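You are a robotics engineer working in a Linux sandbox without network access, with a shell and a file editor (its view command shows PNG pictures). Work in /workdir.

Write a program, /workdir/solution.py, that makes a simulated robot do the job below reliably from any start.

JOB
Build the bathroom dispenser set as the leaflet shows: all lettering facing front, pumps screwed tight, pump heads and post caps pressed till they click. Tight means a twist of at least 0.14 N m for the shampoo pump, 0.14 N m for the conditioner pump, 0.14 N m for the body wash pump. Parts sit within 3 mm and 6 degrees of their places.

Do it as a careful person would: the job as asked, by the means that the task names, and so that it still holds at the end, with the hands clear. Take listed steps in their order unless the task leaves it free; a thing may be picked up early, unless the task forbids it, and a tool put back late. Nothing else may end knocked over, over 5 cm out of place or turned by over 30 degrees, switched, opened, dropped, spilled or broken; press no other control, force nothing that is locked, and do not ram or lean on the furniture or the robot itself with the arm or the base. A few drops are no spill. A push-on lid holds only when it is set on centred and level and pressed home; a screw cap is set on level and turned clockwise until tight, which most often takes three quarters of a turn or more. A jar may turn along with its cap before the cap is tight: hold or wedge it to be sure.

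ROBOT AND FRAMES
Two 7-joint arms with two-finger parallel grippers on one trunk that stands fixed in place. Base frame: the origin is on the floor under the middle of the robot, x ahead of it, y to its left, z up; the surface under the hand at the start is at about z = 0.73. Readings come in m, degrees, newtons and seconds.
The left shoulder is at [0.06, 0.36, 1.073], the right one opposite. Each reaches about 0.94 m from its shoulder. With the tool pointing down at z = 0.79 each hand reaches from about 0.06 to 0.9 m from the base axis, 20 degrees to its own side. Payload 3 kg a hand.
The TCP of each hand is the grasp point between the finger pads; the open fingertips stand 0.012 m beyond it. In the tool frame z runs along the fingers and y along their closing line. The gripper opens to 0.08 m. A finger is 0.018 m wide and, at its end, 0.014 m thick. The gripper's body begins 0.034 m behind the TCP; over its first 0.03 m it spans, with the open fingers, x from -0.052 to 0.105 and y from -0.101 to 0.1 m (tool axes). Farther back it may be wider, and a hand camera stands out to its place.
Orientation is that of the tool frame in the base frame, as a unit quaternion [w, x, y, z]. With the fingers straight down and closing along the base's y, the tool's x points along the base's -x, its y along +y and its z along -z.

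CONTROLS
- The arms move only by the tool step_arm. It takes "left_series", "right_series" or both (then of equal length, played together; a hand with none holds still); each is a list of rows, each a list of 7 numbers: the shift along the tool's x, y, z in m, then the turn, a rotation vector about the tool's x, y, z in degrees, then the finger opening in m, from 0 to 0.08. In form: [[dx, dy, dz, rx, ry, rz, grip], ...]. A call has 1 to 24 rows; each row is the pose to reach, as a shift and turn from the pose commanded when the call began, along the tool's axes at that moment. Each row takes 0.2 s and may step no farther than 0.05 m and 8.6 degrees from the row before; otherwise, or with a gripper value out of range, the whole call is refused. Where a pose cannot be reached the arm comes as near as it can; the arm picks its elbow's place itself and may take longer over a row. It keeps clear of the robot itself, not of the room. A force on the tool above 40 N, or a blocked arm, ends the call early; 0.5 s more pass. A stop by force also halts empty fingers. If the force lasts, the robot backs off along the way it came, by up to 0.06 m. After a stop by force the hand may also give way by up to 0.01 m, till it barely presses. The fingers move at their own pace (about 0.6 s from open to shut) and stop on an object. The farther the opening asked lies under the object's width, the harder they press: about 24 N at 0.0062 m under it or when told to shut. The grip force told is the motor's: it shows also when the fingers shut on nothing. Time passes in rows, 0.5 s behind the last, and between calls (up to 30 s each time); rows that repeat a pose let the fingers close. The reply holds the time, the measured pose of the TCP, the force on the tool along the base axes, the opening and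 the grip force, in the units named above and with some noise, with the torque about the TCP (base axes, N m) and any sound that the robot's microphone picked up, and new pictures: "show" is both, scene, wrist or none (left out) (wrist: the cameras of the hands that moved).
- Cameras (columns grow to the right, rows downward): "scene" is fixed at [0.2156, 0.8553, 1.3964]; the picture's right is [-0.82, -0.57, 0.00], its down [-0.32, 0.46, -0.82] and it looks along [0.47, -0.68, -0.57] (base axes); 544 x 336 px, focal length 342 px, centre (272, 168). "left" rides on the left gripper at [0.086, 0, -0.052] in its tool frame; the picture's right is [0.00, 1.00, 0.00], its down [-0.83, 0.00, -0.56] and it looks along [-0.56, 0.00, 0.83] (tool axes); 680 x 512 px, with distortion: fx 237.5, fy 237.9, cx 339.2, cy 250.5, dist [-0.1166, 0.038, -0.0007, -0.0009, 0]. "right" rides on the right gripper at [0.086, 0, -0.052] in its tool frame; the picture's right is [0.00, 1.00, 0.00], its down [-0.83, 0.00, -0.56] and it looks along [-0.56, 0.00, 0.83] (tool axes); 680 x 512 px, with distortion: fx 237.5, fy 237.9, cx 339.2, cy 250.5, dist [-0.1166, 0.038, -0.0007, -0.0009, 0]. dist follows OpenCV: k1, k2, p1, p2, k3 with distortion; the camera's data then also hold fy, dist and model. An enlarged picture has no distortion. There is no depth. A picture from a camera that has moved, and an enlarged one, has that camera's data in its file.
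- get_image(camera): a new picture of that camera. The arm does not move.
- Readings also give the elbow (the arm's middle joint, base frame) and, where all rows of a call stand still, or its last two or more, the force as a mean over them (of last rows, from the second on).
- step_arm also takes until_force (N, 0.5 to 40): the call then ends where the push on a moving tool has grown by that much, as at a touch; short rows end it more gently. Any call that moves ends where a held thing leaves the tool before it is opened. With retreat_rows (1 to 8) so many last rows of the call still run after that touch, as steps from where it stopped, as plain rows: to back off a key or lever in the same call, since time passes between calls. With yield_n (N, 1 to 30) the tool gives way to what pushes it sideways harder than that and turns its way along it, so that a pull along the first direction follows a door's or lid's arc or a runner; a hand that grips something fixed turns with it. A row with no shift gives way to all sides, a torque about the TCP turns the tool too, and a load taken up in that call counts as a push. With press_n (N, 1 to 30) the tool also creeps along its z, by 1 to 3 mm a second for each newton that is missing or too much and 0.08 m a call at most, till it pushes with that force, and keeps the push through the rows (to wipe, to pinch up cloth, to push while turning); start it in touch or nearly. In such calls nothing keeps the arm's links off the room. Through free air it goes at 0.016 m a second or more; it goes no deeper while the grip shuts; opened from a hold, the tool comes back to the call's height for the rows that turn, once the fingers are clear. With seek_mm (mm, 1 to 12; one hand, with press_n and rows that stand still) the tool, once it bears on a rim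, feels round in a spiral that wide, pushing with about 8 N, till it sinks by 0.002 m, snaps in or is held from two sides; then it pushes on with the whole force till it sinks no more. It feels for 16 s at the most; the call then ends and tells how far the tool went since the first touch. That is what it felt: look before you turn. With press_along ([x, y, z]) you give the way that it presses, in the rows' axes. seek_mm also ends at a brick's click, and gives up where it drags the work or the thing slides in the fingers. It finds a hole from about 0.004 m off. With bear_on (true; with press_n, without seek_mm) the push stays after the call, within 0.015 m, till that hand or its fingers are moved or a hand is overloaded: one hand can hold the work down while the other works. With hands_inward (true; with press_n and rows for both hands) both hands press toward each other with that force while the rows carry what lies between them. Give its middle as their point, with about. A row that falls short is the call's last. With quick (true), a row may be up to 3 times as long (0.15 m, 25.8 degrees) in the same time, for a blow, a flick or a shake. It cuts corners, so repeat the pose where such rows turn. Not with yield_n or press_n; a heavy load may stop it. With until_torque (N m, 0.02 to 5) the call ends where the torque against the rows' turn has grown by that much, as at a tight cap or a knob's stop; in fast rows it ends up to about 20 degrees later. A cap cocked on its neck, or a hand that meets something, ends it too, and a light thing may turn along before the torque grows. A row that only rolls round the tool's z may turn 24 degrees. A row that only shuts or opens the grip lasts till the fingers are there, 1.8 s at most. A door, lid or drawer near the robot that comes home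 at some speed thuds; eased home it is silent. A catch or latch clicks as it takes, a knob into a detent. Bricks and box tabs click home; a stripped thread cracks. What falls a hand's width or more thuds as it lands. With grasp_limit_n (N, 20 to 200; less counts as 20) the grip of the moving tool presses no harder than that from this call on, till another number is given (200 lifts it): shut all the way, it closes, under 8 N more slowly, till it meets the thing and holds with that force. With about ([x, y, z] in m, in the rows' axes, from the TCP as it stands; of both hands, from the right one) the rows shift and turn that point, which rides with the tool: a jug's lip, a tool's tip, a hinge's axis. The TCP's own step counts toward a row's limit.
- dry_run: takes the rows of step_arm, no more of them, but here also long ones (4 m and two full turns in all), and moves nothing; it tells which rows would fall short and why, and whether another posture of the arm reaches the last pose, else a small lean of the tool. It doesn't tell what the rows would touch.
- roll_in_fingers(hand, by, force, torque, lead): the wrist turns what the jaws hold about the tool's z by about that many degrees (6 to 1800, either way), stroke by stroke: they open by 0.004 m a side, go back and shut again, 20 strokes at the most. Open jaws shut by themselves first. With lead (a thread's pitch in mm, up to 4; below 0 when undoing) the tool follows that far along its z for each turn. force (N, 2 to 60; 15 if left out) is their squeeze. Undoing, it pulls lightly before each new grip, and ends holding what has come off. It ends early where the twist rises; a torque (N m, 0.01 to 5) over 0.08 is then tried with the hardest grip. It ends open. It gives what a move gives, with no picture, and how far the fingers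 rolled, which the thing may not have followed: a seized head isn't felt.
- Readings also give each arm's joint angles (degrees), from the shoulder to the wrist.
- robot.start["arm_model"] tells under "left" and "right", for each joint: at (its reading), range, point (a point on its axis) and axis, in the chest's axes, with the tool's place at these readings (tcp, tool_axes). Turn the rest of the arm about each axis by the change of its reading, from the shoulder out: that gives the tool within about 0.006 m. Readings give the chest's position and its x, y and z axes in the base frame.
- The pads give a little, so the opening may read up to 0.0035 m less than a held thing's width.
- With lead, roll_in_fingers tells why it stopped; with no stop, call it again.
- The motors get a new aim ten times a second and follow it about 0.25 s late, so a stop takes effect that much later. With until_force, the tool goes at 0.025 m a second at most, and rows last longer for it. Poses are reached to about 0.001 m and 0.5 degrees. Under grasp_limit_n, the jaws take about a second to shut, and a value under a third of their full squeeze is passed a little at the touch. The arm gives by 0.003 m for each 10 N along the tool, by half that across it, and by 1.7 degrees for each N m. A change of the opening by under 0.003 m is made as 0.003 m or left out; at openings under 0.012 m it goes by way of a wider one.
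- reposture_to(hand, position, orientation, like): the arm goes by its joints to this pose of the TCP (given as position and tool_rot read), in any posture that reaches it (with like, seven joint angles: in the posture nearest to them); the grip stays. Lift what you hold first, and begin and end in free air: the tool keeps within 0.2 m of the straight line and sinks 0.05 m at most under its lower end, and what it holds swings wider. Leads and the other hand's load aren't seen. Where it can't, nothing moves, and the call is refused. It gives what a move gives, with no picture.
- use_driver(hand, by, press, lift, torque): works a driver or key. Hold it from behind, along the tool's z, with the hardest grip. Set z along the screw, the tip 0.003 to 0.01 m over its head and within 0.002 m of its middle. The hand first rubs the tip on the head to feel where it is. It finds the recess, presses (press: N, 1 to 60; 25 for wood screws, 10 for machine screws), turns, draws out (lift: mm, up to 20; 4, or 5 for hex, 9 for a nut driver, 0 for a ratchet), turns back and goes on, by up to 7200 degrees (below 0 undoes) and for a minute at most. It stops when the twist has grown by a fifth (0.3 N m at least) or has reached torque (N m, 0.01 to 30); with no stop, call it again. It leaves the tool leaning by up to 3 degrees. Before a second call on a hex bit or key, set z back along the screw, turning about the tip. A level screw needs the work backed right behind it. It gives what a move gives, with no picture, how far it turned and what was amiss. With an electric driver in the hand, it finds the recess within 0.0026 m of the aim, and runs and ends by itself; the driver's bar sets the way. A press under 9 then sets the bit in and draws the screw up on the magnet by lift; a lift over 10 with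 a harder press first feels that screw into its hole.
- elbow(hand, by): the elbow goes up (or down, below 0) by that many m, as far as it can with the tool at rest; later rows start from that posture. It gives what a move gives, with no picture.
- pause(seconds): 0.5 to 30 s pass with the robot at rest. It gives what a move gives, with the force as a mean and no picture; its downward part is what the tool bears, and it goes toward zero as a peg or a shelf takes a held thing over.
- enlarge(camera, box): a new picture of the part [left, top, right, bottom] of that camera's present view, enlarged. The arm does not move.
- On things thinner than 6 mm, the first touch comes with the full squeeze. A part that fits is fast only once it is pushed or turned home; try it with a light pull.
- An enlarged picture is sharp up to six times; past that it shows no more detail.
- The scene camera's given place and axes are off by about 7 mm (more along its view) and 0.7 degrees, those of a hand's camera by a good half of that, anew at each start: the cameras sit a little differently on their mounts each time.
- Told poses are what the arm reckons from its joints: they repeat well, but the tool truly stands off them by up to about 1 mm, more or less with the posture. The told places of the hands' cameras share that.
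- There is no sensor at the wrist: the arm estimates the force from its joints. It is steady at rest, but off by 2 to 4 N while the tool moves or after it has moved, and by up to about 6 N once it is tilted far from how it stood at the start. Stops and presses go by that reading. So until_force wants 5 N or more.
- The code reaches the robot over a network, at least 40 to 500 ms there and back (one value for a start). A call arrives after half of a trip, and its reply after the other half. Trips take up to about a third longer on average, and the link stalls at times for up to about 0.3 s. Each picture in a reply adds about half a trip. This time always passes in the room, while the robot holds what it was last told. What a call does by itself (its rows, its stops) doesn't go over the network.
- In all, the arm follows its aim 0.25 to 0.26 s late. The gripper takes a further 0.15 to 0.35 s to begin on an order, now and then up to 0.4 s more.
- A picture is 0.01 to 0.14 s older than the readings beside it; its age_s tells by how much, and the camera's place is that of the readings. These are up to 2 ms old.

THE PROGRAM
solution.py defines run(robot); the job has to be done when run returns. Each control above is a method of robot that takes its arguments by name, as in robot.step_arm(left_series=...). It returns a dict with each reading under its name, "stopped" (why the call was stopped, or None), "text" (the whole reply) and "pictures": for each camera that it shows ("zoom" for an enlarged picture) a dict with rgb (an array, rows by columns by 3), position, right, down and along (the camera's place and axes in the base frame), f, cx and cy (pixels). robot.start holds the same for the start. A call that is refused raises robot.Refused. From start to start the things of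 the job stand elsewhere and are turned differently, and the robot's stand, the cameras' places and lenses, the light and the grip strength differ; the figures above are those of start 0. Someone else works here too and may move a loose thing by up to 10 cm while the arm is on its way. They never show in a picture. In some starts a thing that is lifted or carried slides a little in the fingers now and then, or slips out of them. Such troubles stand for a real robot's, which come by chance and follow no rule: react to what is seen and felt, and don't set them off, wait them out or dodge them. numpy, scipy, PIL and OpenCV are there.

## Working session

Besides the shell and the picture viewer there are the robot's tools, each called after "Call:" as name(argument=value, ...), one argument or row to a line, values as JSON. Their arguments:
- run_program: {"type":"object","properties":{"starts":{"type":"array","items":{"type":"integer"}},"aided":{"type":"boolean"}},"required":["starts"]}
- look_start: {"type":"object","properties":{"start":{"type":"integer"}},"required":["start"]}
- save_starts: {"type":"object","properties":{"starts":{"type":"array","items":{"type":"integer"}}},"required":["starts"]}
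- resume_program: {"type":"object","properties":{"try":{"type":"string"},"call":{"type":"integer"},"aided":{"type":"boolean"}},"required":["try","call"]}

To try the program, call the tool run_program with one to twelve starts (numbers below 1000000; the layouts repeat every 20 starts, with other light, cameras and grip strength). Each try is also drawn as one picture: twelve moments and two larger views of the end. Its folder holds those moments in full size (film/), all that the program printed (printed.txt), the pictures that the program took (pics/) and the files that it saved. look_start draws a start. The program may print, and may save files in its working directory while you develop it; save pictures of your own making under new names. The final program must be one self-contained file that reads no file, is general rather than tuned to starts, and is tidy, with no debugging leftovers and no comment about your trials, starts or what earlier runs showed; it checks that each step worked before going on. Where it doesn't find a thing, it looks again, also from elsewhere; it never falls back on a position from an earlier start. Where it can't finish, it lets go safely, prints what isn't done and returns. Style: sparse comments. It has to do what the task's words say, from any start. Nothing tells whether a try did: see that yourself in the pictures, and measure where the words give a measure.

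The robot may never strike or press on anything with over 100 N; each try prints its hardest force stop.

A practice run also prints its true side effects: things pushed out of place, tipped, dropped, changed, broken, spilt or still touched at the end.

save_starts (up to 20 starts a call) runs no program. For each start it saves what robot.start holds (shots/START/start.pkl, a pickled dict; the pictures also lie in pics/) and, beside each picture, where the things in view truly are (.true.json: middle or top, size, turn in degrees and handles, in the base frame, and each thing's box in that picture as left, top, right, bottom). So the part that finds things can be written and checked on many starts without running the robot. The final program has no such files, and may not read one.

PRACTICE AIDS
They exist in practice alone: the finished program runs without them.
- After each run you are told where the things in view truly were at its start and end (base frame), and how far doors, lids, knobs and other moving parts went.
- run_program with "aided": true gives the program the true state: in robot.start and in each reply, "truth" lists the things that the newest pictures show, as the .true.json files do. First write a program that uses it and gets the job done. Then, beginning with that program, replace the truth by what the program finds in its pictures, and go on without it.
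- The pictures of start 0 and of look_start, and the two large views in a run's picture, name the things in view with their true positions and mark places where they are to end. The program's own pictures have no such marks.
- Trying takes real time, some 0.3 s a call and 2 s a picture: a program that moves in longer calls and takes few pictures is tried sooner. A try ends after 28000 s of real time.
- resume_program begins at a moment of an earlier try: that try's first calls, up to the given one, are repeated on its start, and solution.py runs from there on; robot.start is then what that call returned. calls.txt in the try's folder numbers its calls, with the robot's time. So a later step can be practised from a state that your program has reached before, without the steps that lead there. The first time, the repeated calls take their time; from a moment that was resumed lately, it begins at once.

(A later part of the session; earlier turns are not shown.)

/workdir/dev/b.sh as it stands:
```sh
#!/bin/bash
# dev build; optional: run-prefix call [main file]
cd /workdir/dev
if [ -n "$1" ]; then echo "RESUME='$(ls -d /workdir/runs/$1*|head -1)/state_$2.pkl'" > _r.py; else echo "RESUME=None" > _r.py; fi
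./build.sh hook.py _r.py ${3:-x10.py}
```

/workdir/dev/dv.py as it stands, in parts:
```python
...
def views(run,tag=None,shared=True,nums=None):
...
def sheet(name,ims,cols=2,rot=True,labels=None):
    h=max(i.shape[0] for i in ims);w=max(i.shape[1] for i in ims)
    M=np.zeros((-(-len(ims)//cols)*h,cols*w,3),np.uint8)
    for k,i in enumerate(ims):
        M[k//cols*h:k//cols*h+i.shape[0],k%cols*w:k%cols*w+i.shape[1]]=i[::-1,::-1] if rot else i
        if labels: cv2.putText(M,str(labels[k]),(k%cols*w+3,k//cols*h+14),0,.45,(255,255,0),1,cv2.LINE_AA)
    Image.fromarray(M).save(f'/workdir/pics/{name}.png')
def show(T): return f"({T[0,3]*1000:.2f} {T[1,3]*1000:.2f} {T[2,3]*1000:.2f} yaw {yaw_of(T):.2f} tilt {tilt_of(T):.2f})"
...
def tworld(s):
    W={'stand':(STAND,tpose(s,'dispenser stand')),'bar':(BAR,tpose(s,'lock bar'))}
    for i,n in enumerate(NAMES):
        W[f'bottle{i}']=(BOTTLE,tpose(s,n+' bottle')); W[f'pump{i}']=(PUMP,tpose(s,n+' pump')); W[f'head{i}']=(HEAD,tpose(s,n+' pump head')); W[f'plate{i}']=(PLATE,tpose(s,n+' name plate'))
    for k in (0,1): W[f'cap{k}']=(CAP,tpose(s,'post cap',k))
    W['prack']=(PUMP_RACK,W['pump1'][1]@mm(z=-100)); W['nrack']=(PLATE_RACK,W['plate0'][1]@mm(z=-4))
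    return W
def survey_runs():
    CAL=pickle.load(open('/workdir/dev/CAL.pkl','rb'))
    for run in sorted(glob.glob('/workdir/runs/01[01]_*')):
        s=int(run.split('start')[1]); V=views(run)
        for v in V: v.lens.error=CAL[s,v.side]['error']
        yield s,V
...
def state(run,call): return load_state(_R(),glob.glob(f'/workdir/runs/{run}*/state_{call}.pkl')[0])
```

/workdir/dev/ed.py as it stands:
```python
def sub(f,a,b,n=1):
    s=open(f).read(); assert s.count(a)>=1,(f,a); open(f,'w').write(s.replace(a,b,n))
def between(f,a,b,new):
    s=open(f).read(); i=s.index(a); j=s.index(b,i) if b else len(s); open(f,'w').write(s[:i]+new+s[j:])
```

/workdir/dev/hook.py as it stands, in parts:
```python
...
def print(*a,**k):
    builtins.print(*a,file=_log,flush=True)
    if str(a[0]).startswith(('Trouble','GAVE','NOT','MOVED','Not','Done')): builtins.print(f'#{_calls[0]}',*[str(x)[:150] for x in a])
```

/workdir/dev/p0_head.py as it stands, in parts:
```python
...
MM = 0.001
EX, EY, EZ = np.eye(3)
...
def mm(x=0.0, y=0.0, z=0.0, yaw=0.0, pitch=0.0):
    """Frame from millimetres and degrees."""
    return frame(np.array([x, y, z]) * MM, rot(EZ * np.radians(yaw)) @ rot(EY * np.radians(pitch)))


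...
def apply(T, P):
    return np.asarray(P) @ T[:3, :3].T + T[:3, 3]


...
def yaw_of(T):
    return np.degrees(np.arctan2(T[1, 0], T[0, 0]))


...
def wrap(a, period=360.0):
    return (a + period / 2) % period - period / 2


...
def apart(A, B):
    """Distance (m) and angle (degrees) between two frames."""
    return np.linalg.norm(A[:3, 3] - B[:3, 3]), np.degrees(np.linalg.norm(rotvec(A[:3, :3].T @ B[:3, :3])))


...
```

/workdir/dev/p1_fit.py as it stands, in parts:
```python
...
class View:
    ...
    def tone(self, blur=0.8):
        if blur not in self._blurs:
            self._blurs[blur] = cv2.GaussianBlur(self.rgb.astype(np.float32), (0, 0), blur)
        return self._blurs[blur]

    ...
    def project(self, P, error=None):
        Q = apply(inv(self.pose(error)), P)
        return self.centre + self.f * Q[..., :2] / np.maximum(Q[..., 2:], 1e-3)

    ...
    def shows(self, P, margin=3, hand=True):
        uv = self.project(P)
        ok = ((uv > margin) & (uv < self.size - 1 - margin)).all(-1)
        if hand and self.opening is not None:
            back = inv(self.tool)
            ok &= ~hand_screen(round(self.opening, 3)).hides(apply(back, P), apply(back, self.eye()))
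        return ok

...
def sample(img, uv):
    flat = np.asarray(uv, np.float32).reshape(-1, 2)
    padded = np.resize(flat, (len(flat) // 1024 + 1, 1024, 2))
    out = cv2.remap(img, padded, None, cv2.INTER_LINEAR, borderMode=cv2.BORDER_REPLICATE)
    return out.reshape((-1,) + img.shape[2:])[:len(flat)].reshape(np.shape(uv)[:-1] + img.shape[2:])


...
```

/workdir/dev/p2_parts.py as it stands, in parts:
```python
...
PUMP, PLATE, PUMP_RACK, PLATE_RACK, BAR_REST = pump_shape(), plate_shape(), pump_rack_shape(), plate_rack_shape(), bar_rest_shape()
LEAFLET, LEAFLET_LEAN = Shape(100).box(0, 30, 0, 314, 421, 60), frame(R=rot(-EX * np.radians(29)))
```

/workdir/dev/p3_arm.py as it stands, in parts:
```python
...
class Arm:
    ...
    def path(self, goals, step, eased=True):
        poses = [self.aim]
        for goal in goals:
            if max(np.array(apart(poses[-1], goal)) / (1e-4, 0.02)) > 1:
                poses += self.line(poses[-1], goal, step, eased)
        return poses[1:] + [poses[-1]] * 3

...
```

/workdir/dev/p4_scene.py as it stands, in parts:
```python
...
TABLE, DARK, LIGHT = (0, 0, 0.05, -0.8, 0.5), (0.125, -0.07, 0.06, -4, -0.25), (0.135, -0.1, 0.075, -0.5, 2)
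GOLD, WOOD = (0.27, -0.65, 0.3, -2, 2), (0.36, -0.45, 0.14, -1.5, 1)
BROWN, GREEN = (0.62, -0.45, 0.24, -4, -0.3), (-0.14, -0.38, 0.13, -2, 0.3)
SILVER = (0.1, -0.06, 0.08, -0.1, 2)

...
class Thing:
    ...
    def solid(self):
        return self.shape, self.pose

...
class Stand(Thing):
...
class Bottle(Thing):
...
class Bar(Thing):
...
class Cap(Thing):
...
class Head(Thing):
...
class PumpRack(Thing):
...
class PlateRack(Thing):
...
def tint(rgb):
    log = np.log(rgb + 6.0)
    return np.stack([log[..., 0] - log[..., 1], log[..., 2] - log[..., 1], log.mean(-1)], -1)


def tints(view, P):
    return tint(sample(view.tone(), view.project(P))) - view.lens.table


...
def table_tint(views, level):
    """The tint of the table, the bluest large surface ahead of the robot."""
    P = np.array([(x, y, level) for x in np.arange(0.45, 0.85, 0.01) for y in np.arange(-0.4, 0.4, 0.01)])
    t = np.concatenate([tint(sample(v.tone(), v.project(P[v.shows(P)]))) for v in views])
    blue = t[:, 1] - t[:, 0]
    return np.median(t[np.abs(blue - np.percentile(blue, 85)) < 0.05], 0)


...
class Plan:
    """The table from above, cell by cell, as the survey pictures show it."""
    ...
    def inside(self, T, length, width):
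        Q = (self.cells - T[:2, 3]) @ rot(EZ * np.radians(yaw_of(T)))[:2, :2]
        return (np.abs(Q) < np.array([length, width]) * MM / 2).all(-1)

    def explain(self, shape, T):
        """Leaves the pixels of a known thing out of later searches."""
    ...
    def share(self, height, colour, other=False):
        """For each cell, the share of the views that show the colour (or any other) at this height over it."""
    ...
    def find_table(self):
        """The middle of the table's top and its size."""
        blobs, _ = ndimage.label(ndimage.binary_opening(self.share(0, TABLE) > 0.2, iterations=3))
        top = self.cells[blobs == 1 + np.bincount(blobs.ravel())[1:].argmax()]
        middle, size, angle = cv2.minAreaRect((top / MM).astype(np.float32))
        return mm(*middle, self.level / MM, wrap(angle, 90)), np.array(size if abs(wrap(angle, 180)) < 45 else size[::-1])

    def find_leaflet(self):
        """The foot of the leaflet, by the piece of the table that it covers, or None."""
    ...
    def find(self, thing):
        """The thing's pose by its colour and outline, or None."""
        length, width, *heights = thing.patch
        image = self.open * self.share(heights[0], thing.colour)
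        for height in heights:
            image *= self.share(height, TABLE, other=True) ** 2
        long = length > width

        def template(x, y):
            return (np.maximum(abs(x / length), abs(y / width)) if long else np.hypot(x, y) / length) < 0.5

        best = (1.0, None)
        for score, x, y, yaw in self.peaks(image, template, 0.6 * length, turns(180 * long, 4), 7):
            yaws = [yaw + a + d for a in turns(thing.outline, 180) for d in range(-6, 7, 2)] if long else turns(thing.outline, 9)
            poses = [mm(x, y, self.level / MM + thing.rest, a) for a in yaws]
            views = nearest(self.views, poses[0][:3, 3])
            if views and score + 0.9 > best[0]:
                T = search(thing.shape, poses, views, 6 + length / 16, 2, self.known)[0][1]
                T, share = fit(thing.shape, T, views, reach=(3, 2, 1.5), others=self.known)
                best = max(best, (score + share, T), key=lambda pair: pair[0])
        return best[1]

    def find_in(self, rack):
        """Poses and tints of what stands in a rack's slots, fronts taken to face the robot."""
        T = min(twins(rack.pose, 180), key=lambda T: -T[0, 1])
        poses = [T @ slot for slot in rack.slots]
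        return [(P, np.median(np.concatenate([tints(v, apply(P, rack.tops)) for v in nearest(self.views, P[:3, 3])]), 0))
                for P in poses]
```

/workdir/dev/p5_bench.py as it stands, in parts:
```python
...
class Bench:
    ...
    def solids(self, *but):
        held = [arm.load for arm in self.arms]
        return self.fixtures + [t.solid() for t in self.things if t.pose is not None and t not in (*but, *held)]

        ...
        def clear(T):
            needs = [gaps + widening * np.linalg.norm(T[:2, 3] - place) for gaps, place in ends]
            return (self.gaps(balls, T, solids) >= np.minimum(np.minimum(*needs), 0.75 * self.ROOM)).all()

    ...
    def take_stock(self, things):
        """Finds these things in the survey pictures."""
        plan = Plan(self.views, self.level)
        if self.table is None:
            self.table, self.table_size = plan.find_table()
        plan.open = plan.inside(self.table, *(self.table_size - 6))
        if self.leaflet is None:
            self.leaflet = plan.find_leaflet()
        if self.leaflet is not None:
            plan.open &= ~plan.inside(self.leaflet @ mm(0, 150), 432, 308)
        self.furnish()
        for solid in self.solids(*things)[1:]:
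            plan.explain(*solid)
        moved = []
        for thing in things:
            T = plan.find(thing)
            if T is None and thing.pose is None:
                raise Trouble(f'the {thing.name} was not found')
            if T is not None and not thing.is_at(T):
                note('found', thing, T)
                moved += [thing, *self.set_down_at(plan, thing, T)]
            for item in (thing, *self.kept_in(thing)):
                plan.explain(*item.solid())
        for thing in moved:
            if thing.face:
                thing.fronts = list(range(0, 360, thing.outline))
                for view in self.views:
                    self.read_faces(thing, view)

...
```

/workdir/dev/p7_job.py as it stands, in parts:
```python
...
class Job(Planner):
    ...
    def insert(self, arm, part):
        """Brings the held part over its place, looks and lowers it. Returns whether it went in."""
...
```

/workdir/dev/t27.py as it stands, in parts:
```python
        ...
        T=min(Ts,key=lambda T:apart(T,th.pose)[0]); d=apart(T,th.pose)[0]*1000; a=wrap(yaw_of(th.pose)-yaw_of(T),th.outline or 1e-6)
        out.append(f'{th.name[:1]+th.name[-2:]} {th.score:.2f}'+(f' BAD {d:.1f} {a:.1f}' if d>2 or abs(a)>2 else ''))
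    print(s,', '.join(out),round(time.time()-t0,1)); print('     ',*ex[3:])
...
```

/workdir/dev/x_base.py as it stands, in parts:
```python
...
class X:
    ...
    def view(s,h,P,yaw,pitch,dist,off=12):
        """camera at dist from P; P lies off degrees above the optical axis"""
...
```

View /workdir/pics/a.png

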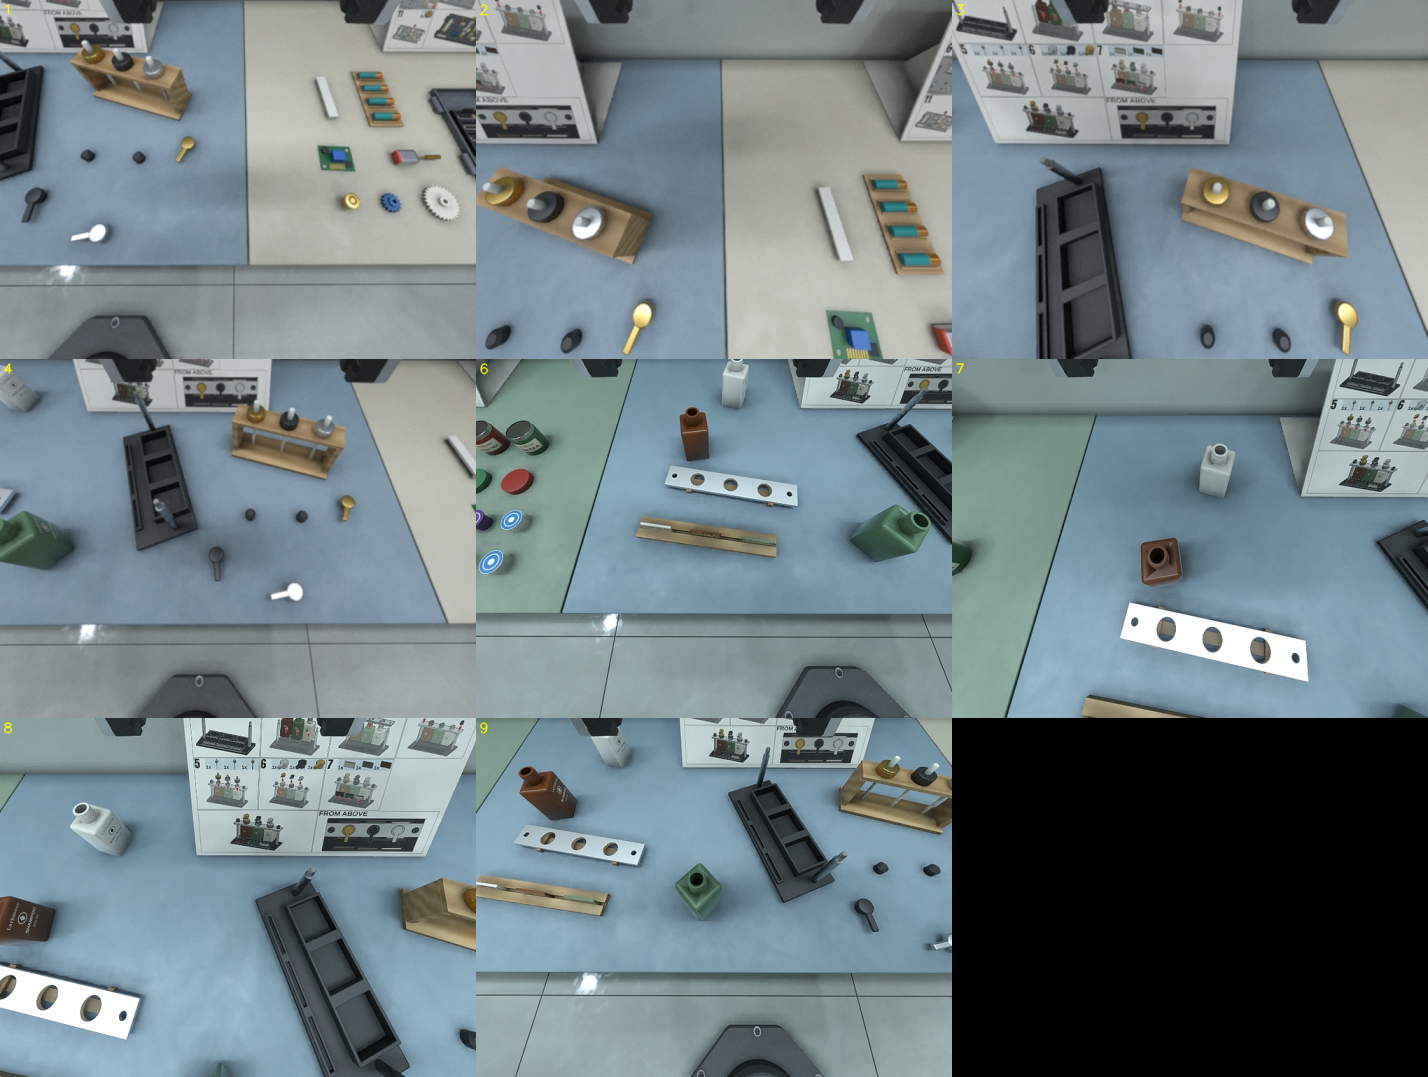

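```bash
cd /workdir/dev; cat >> dv.py <<'E'
def surveys():
    """(label, start, views) for every survey on record; only those before anything was moved."""
    for s,V in survey_runs():
        vs=[v for v in V if v.tag in('survey','far')]
        for side in('left','right'):
            q=[v for v in vs if v.side==side]; q[0].lens.table=table_tint(q,.73)
        yield f'old{s}',s,vs
    for run in sorted(glob.glob('/workdir/runs/*')):
        n=int(os.path.basename(run)[:3]); s=int(run.split('start')[1])
        if n<24 or not os.path.exists(run+'/v016.pkl') or pickle.load(open(run+'/v001.pkl','rb'))['call']>10: continue
        every=run.endswith('024_start2')
        V=views(run,nums=None if every else range(1,18))
        for v in V: v.lens.table=v.d['table'] if v.num>9 else v.lens.table
        if not every: 
            d={side:[v for v in V if v.side==side][-1].d for side in('left','right')}
        yield f'{n}_{s}',s,V[:4]+V[5:9]
        if every:
            for k in range(16,56,8): yield f'{n}_{s}_{k}',s,V[k:k+8]
E
cat > t41.py <<'E'
from dv import *
np.set_printoptions(precision=2,suppress=True,linewidth=200)
disc=np.array([(x,y,0) for x in range(-7,8,2) for y in range(-7,8,2) if x*x+y*y<50])*MM
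for lab,s,vs in surveys():
    W=tworld(s); out=[]
    for k in('head0','head1','head2','cap0'):
        P=apply(W[k][1],disc*(1 if k[0]=='h' else .6)+EZ*(.02 if k[0]=='h' else .016))
        ts=[np.median(tints(v,P),0) for v in vs if v.shows(P).all()]
        ts=np.array(ts); out.append(f"{k[0]+k[-1]} n{len(ts)} "+' '.join(f'{a:.2f}:{b:.2f}' for a,b in zip(ts.min(0),ts.max(0))))
    print(lab,' | '.join(out))
E
python3 t41.py
```

```text
old10 h0 n4 0.15:0.34 -0.85:-0.08 -0.60:0.57 | h1 n4 0.11:0.12 -0.06:-0.05 -0.95:-0.49 | h2 n3 0.12:0.14 -0.07:-0.06 0.29:0.55 | c0 n6 0.10:0.12 -0.06:-0.05 -0.96:-0.46
old16 h0 n2 0.27:0.28 -0.71:-0.69 0.52:0.57 | h1 n3 0.13:0.14 -0.07:-0.06 -0.60:-0.43 | h2 n2 0.11:0.12 -0.07:-0.06 0.82:0.94 | c0 n3 0.12:0.14 -0.07:-0.06 -0.80:-0.65
old0 h0 n5 0.24:0.37 -0.88:-0.59 -0.74:0.51 | h1 n6 0.11:0.13 -0.06:-0.05 -1.12:-0.60 | h2 n5 0.12:0.13 -0.07:-0.07 0.08:0.61 | c0 n6 0.09:0.13 -0.07:-0.06 -1.08:-0.79
old1 h0 n4 0.26:0.35 -0.83:-0.70 -0.28:0.39 | h1 n2 0.13:0.13 -0.06:-0.06 -0.55:-0.35 | h2 n2 0.14:0.14 -0.07:-0.07 0.69:0.69 | c0 n2 0.12:0.13 -0.07:-0.07 -0.77:-0.72
old14 h0 n4 0.31:0.38 -0.86:-0.75 -0.73:0.24 | h1 n6 0.11:0.13 -0.06:-0.05 -1.12:-0.57 | h2 n5 0.12:0.13 -0.08:-0.06 -0.01:0.60 | c0 n5 0.11:0.13 -0.07:-0.06 -0.93:-0.58
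old15 h0 n2 0.32:0.33 -0.78:-0.76 0.02:0.05 | h1 n3 0.12:0.12 -0.06:-0.05 -0.73:-0.55 | h2 n3 0.11:0.16 -0.08:-0.07 -0.14:0.67 | c0 n6 0.11:0.12 -0.06:-0.05 -0.93:-0.35
old18 h0 n4 0.12:0.36 -0.84:-0.40 -0.48:0.62 | h1 n3 0.12:0.13 -0.07:-0.05 -1.05:-0.68 | h2 n2 0.12:0.12 -0.05:-0.05 0.55:0.63 | c0 n5 0.10:0.13 -0.07:-0.05 -0.97:-0.38
old3 h0 n3 0.21:0.37 -0.83:-0.57 -0.59:0.64 | h1 n4 0.12:0.13 -0.05:-0.04 -0.79:-0.48 | h2 n2 0.13:0.13 -0.08:-0.07 0.37:0.62 | c0 n5 0.01:0.13 -0.06:-0.00 -0.92:-0.46
old6 h0 n2 0.24:0.27 -0.69:-0.65 0.50:0.55 | h1 n3 0.12:0.13 -0.07:-0.06 -0.96:-0.58 | h2 n2 0.11:0.12 -0.07:-0.07 0.58:0.68 | c0 n3 0.12:0.14 -0.07:-0.05 -0.75:-0.59
old8 h0 n4 0.29:0.36 -0.86:-0.69 -0.68:0.35 | h1 n5 0.13:0.14 -0.06:-0.05 -1.13:-0.43 | h2 n4 0.12:0.13 -0.07:-0.07 0.27:0.69 | c0 n5 0.12:0.14 -0.07:-0.05 -1.06:-0.64
old9 h0 n2 0.34:0.34 -0.82:-0.81 -0.04:-0.01 | h1 n3 0.13:0.13 -0.07:-0.06 -0.96:-0.49 | h2 n3 0.12:0.14 -0.05:-0.02 0.45:0.73 | c0 n3 0.12:0.14 -0.07:-0.07 -1.00:-0.67
24_0 h0 n5 0.25:0.37 -0.85:-0.62 -0.75:0.48 | h1 n5 0.11:0.13 -0.06:-0.04 -1.14:-0.57 | h2 n5 0.12:0.13 -0.08:-0.07 0.11:0.66 | c0 n6 0.08:0.12 -0.07:-0.03 -1.11:-0.81
24_1 h0 n4 0.26:0.36 -0.83:-0.70 -0.29:0.40 | h1 n2 0.13:0.13 -0.06:-0.06 -0.59:-0.37 | h2 n2 0.14:0.14 -0.07:-0.07 0.69:0.69 | c0 n3 0.12:0.13 -0.06:-0.06 -1.10:-0.75
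24_2 h0 n4 0.23:0.35 -0.82:-0.61 -0.36:0.51 | h1 n3 0.12:0.13 -0.05:-0.04 -0.87:-0.76 | h2 n2 0.18:0.18 -0.13:-0.13 0.70:0.70 | c0 n5 0.12:0.13 -0.06:-0.05 -0.90:-0.46
24_2_16 h0 n4 0.18:0.36 -0.85:-0.45 -0.53:0.56 | h1 n2 0.11:0.12 -0.06:-0.05 -0.88:-0.80 | h2 n2 0.17:0.17 -0.12:-0.12 0.66:0.69 | c0 n4 0.11:0.13 -0.06:-0.04 -1.00:-0.34
24_2_24 h0 n4 0.20:0.36 -0.82:-0.50 -0.69:0.52 | h1 n5 0.10:0.13 -0.05:-0.03 -1.22:-0.73 | h2 n3 0.13:0.18 -0.13:-0.07 0.21:0.70 | c0 n7 0.11:0.13 -0.06:-0.03 -1.07:-0.42
24_2_32 h0 n4 0.27:0.35 -0.83:-0.62 -0.33:0.41 | h1 n3 0.12:0.13 -0.05:-0.05 -0.83:-0.81 | h2 n2 0.18:0.18 -0.13:-0.13 0.70:0.70 | c0 n5 0.11:0.13 -0.06:-0.05 -0.98:-0.59
24_2_40 h0 n4 0.18:0.36 -0.83:-0.42 -0.52:0.61 | h1 n2 0.12:0.12 -0.05:-0.05 -0.87:-0.81 | h2 n2 0.16:0.17 -0.12:-0.12 0.68:0.68 | c0 n4 0.11:0.13 -0.06:-0.05 -1.00:-0.53
24_2_48 h0 n4 0.20:0.36 -0.84:-0.50 -0.82:0.47 | h1 n5 0.11:0.12 -0.05:-0.03 -1.19:-0.81 | h2 n3 0.12:0.18 -0.13:-0.07 0.13:0.69 | c0 n7 0.10:0.13 -0.06:-0.04 -1.08:-0.51
24_3 h0 n3 0.19:0.36 -0.82:-0.55 -0.56:0.66 | h1 n4 0.12:0.13 -0.05:-0.04 -0.78:-0.48 | h2 n2 0.13:0.13 -0.08:-0.07 0.40:0.65 | c0 n5 -0.00:0.13 -0.06:0.01 -0.90:-0.43
```

```bash
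cd /workdir/dev; cat > /tmp/e.py <<'E'
import sys; sys.path.insert(0,'/workdir/dev')
from ed import *
sub('p4_scene.py',"""    return tint(sample(view.tone(), view.project(P))) - view.lens.table
""","""    rgb = sample(view.tone(), view.project(P))
    return np.where(rgb.min(-1, keepdims=True) > 242, GLARE, tint(rgb) - view.lens.table)
""")
sub('p4_scene.py',"SILVER = (0.1, -0.06, 0.08, -0.1, 2)","SILVER, GLARE = (0.125, -0.07, 0.08, -0.1, 2), (0.125, -0.07, 0.7)")
sub('p4_scene.py',"                best = max(best, (score + share, T), key=lambda pair: pair[0])\n","                best = max(best, (score + share, T), key=lambda pair: pair[0])\n                note('cand', thing, T, score, share)\n")
E
python3 /tmp/e.py; cat > t42.py <<'E'
from dv import *
import dv
np.set_printoptions(precision=2,suppress=True,linewidth=200)
C=[]
def note(w,th,T,*a): C.append((T,*a))
dv.note=note
for lab,s,vs in surveys():
    if sys.argv[1:] and not lab.startswith(tuple(sys.argv[1:])): continue
    t0=time.time()
    plan=Plan(vs,.7302); W=tworld(s)
    tb,size=plan.find_table(); plan.open=plan.inside(tb,*(size-6))
    lf=plan.find_leaflet()
    plan.open&=~plan.inside(lf@mm(0,150),432,308); plan.explain(LEAFLET,lf@LEAFLET_LEAN)
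    things=[PumpRack('prack',WOOD),Stand('stand',DARK),*[Bottle(f'bottle{i}',c) for i,c in enumerate((BROWN,GREEN,LIGHT))],
      PlateRack('nrack',WOOD),Bar('bar',LIGHT),*[Head(f'head{i}',c) for i,c in enumerate((GOLD,DARK,SILVER))],*[Cap(f'cap{i}',DARK) for i in(0,1)]]
    out=[]
    for th in things:
        C.clear(); th.pose=plan.find(th)
        if th.pose is None: out.append(th.name+' NONE'+str([(round(a,2),round(b,2)) for _,a,b in C])); continue
        if th.name.endswith('rack'):
            for P,t in plan.find_in(th): plan.explain(PUMP if th.name[0]=='p' else PLATE,P)
        plan.explain(*th.solid())
        Ts=[W[k][1] for k in W if k==th.name or k[:3]==th.name[:3] in('cap',)]
        T=min(Ts,key=lambda T:apart(T,th.pose)[0]); d=apart(T,th.pose)[0]*1000; a=wrap(yaw_of(th.pose)-yaw_of(T),th.outline or 1e-6)
        good=[(a_+b_,a_,b_) for P,a_,b_ in C if min(apart(P,Q)[0] for Q in Ts)<.006]; bad=[a_+b_ for P,a_,b_ in C if min(apart(P,Q)[0] for Q in Ts)>=.02]
        g=max(good,default=(0,0,0))
        out.append(f'{th.name[:1]+th.name[-1:]} {g[1]*100:.0f}+{g[2]*100:.0f}'+(f'/{max(bad)*100:.0f}' if bad else '')+(f' BAD {d:.1f} {a:.1f}' if d>3 or abs(a)>4 else ''))
    print(lab,', '.join(out),round(time.time()-t0,1),flush=True)
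E
python3 t42.py 24 old16 old9
```

```text
old16 pk 90+74, sd 90+72, b0 63+86, b1 88+75, b2 88+60, nk 80+68, br 81+75, h0 98+44/91, h1 94+85, h2 98+44/75, c0 75+84, c1 70+79 10.0
old9 pk 88+78, sd 92+88, b0 77+81, b1 82+83, b2 95+86, nk 82+85, br 76+86, h0 99+54, h1 94+84, h2 90+62, c0 83+87, c1 71+86 8.1
24_0 pk 95+69, sd 84+72, b0 60+78, b1 98+58, b2 100+59/103, nk 75+61, br 82+61, h0 91+57, h1 80+67/108, h2 82+50, c0 50+85, c1 41+70/58 12.6
24_1 pk 85+78, sd 87+73, b0 77+65, b1 95+76, b2 100+85, nk 78+79, br 80+81, h0 91+78, h1 85+88, h2 96+42 BAD 1.6 -5.6, c0 75+82, c1 56+84 8.0
24_2 pk 87+80, sd 84+84, b0 72+89, b1 92+88, b2 96+85, nk 79+83, br 78+89, h0 88+57, h1 81+81, h2 94+41, c0 60+85, c1 52+83 8.6
24_2_16 pk 86+76, sd 86+82, b0 77+88, b1 76+75, b2 100+85, nk 77+85, br 77+93, h0 89+47/74, h1 82+83/118, h2 92+37/68 BAD 3.1 -1.3, c0 56+80, c1 51+82 10.1
24_2_24 pk 90+76, sd 81+84, b0 75+90, b1 94+82, b2 100+85, nk 66+88, br 79+89, h0 92+68, h1 74+85/122, h2 88+46, c0 50+83, c1 48+83/77 11.8
24_2_32 pk 87+81, sd 83+84, b0 72+89, b1 92+88, b2 96+86, nk 79+83, br 77+89, h0 92+60, h1 83+79, h2 94+44, c0 57+84, c1 51+83 8.7
24_2_40 pk 86+76, sd 85+82, b0 77+88, b1 77+75, b2 100+85, nk 76+85, br 79+93, h0 91+48/75, h1 84+83, h2 95+52, c0 59+82, c1 47+84 9.3
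24_2_48 pk 90+76, sd 80+83, b0 76+89, b1 94+84, b2 100+85, nk 66+88, br 79+89, h0 90+64, h1 77+86, h2 84+45, c0 52+83, c1 46+83 9.3
24_3 pk 92+75, sd 85+82, b0 74+83, b1 85+82, b2 94+84, nk 82+82, br 82+92, h0 89+53, h1 84+93, h2 95+57, c0 65+85, c1 61+88 9.0
```

```bash
cd /workdir/dev; cat > t43.py <<'E'
from dv import *
import dv
def note(w,th,T,*a):
    if 'head' in th.name: print(w,th.name,show(T),*[round(float(x),2) for x in a])
dv.note=note
J=state('024_start2',148)
V=views('/workdir/runs/024_start2',nums=range(17,25))
for v in V: v.lens.table=v.d['table']
J.views=V
J.heads[1].pose=tworld(2)['head1'][1]
J.take_stock([t for t in J.things if t.patch and t is not J.stand])
P=Plan(V,.7306)
for k,s in enumerate(J.solids(*[t for t in J.things if t.patch and t is not J.stand])[1:]):
    P.explain(*s); print(k,[round(m.mean(),2) for m in P.unexplained])
E
python3 t43.py
```

```text
cand shampoo pump head (570.97 -328.38 730.55 yaw -116.90 tilt 0.00) 0.89 0.47
cand shampoo pump head (553.92 -310.37 730.55 yaw 82.47 tilt 0.00) 0.49 0.26
cand conditioner pump head (988.78 505.21 730.55 yaw -4.40 tilt 0.00) 0.88 0.41
cand conditioner pump head (987.85 593.40 730.55 yaw -2.64 tilt 0.00) 0.87 0.4
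cand conditioner pump head (989.12 409.25 730.55 yaw -4.20 tilt 0.00) 0.87 0.36
cand conditioner pump head (986.86 538.90 730.55 yaw 0.21 tilt 0.00) 0.86 0.36
cand conditioner pump head (997.41 345.26 730.55 yaw -21.91 tilt 0.00) 0.84 0.31
cand conditioner pump head (987.11 386.79 730.55 yaw 0.29 tilt 0.00) 0.83 0.35
cand conditioner pump head (486.09 -101.39 730.55 yaw -82.49 tilt 0.00) 0.83 0.89
cand body wash pump head (438.81 -217.86 730.55 yaw -169.84 tilt 0.00) 0.93 0.41
found body wash pump head (438.81 -217.86 730.55 yaw -169.84 tilt 0.00)
0 [np.float64(1.0), np.float64(1.0), np.float64(1.0), np.float64(1.0), np.float64(1.0), np.float64(1.0), np.float64(1.0), np.float64(1.0)]
1 [np.float64(0.96), np.float64(0.95), np.float64(0.79), np.float64(0.92), np.float64(0.96), np.float64(0.95), np.float64(0.8), np.float64(0.92)]
2 [np.float64(0.96), np.float64(0.95), np.float64(0.69), np.float64(0.87), np.float64(0.96), np.float64(0.95), np.float64(0.7), np.float64(0.87)]
3 [np.float64(0.96), np.float64(0.95), np.float64(0.68), np.float64(0.87), np.float64(0.96), np.float64(0.95), np.float64(0.7), np.float64(0.87)]
4 [np.float64(0.96), np.float64(0.94), np.float64(0.68), np.float64(0.86), np.float64(0.96), np.float64(0.95), np.float64(0.7), np.float64(0.87)]
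5 [np.float64(0.95), np.float64(0.93), np.float64(0.67), np.float64(0.86), np.float64(0.96), np.float64(0.95), np.float64(0.7), np.float64(0.87)]
6 [np.float64(0.95), np.float64(0.93), np.float64(0.67), np.float64(0.86), np.float64(0.96), np.float64(0.94), np.float64(0.7), np.float64(0.87)]
7 [np.float64(0.95), np.float64(0.93), np.float64(0.67), np.float64(0.86), np.float64(0.96), np.float64(0.94), np.float64(0.69), np.float64(0.86)]
8 [np.float64(0.95), np.float64(0.93), np.float64(0.67), np.float64(0.86), np.float64(0.95), np.float64(0.94), np.float64(0.69), np.float64(0.86)]
9 [np.float64(0.95), np.float64(0.93), np.float64(0.67), np.float64(0.86), np.float64(0.95), np.float64(0.92), np.float64(0.68), np.float64(0.86)]
```

```bash
cd /workdir/dev; cat > t44.py <<'E'
from dv import *
ims=[]
for lab,s,vs in surveys():
    if lab.count('_')>1: continue
    out=[]
    for raw in (0,1):
        keep={v.lens:v.lens.error for v in vs}
        if raw:
            for l in keep: l.error=np.zeros(6)
        plan=Plan(vs,.73); tb,size=plan.find_table(); out.append(f'{show(tb)} {np.round(size)}')
        if lab in('24_2','24_3'): ims.append(np.repeat(np.uint8(plan.share(0,TABLE)*255)[::-1,::-1,None],3,2))
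        for l in keep: l.error=keep[l]
    print(lab,*out)
sheet('a',ims,2,rot=False)
E
python3 t44.py
```

```text
old10 (746.50 -45.00 730.00 yaw 0.00 tilt 0.00) [ 597. 1068.] (746.50 -46.50 730.00 yaw 0.00 tilt 0.00) [ 603. 1077.]
old16 (599.50 -94.50 730.00 yaw 0.00 tilt 0.00) [ 597. 1065.] (604.00 -97.50 730.00 yaw 0.00 tilt 0.00) [ 600. 1065.]
old0 (794.50 103.50 730.00 yaw 0.00 tilt 0.00) [ 603. 1065.] (793.00 106.50 730.00 yaw 0.00 tilt 0.00) [ 606. 1071.]
old1 (647.50 -43.50 730.00 yaw 0.00 tilt 0.00) [ 597. 1065.] (647.50 -40.50 730.00 yaw 0.00 tilt 0.00) [ 609. 1065.]
old14 (794.50 55.50 730.00 yaw 0.00 tilt 0.00) [ 603. 1065.] (797.50 55.50 730.00 yaw 0.00 tilt 0.00) [ 615. 1065.]
old15 (698.50 103.50 730.00 yaw 0.00 tilt 0.00) [ 597. 1065.] (697.00 102.00 730.00 yaw 0.00 tilt 0.00) [ 600. 1062.]
old18 (698.50 55.50 730.00 yaw 0.00 tilt 0.00) [ 597. 1065.] (697.00 54.00 730.00 yaw 0.00 tilt 0.00) [ 600. 1074.]
old3 (748.00 -94.50 730.00 yaw 0.00 tilt 0.00) [ 600. 1065.] (746.50 -94.50 730.00 yaw 0.00 tilt 0.00) [ 597. 1065.]
old6 (698.50 55.50 730.00 yaw 0.00 tilt 0.00) [ 597. 1065.] (700.00 52.50 730.00 yaw 0.00 tilt 0.00) [ 594. 1053.]
old8 (746.50 -45.00 730.00 yaw 0.00 tilt 0.00) [ 597. 1068.] (743.50 -43.50 730.00 yaw 0.00 tilt 0.00) [ 603. 1077.]
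old9 (647.50 55.50 730.00 yaw 0.00 tilt 0.00) [ 597. 1065.] (652.00 55.50 730.00 yaw 0.00 tilt 0.00) [ 600. 1065.]
24_0 (794.50 105.00 730.00 yaw 0.00 tilt 0.00) [ 603. 1062.] (792.75 106.06 730.00 yaw 0.22 tilt 0.00) [ 605. 1072.]
24_1 (647.50 -45.00 730.00 yaw 0.00 tilt 0.00) [ 597. 1062.] (647.50 -40.50 730.00 yaw 0.00 tilt 0.00) [ 609. 1065.]
24_2 (698.50 105.00 730.00 yaw 0.00 tilt 0.00) [ 597. 1068.] (697.00 103.50 730.00 yaw 0.00 tilt 0.00) [ 606. 1071.]
24_3 (748.00 -94.50 730.00 yaw 0.00 tilt 0.00) [ 600. 1065.] (744.50 -94.51 730.00 yaw 0.21 tilt 0.00) [ 599. 1067.]
```

View /workdir/pics/a.png

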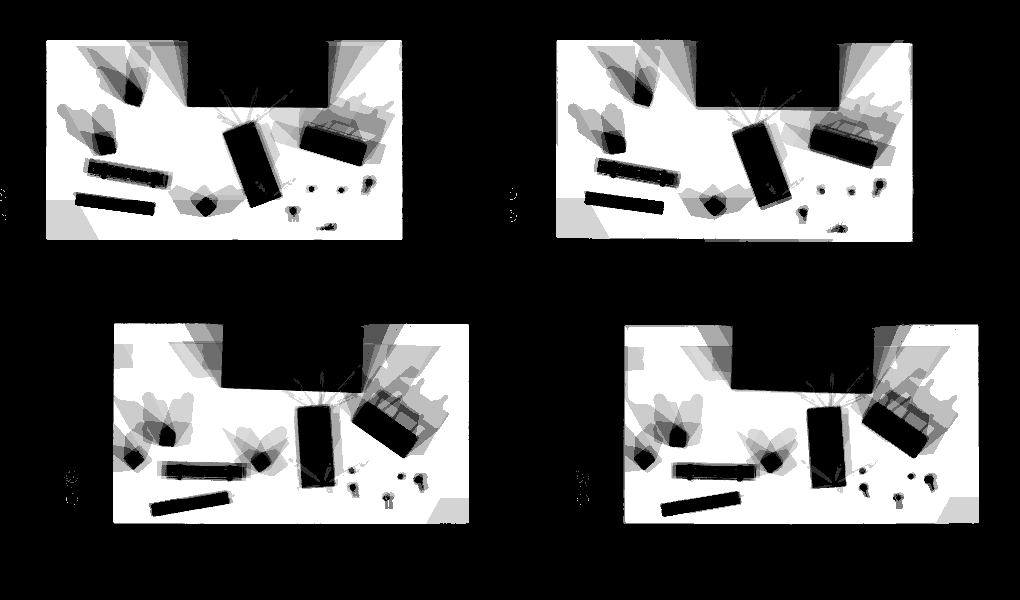

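```bash
cd /workdir/dev; cat > /tmp/e.py <<'E'
import sys; sys.path.insert(0,'/workdir/dev')
from ed import *
sub('p5_bench.py',"plan.open = plan.inside(self.table, *(self.table_size - 6))","plan.open = plan.inside(self.table @ mm(-35), *(self.table_size - (76, 6)))")
sub('p4_scene.py',"                note('cand', thing, T, score, share)\n","")
E
python3 /tmp/e.py; ./b.sh
```

```text
1798 ../solution.py
```

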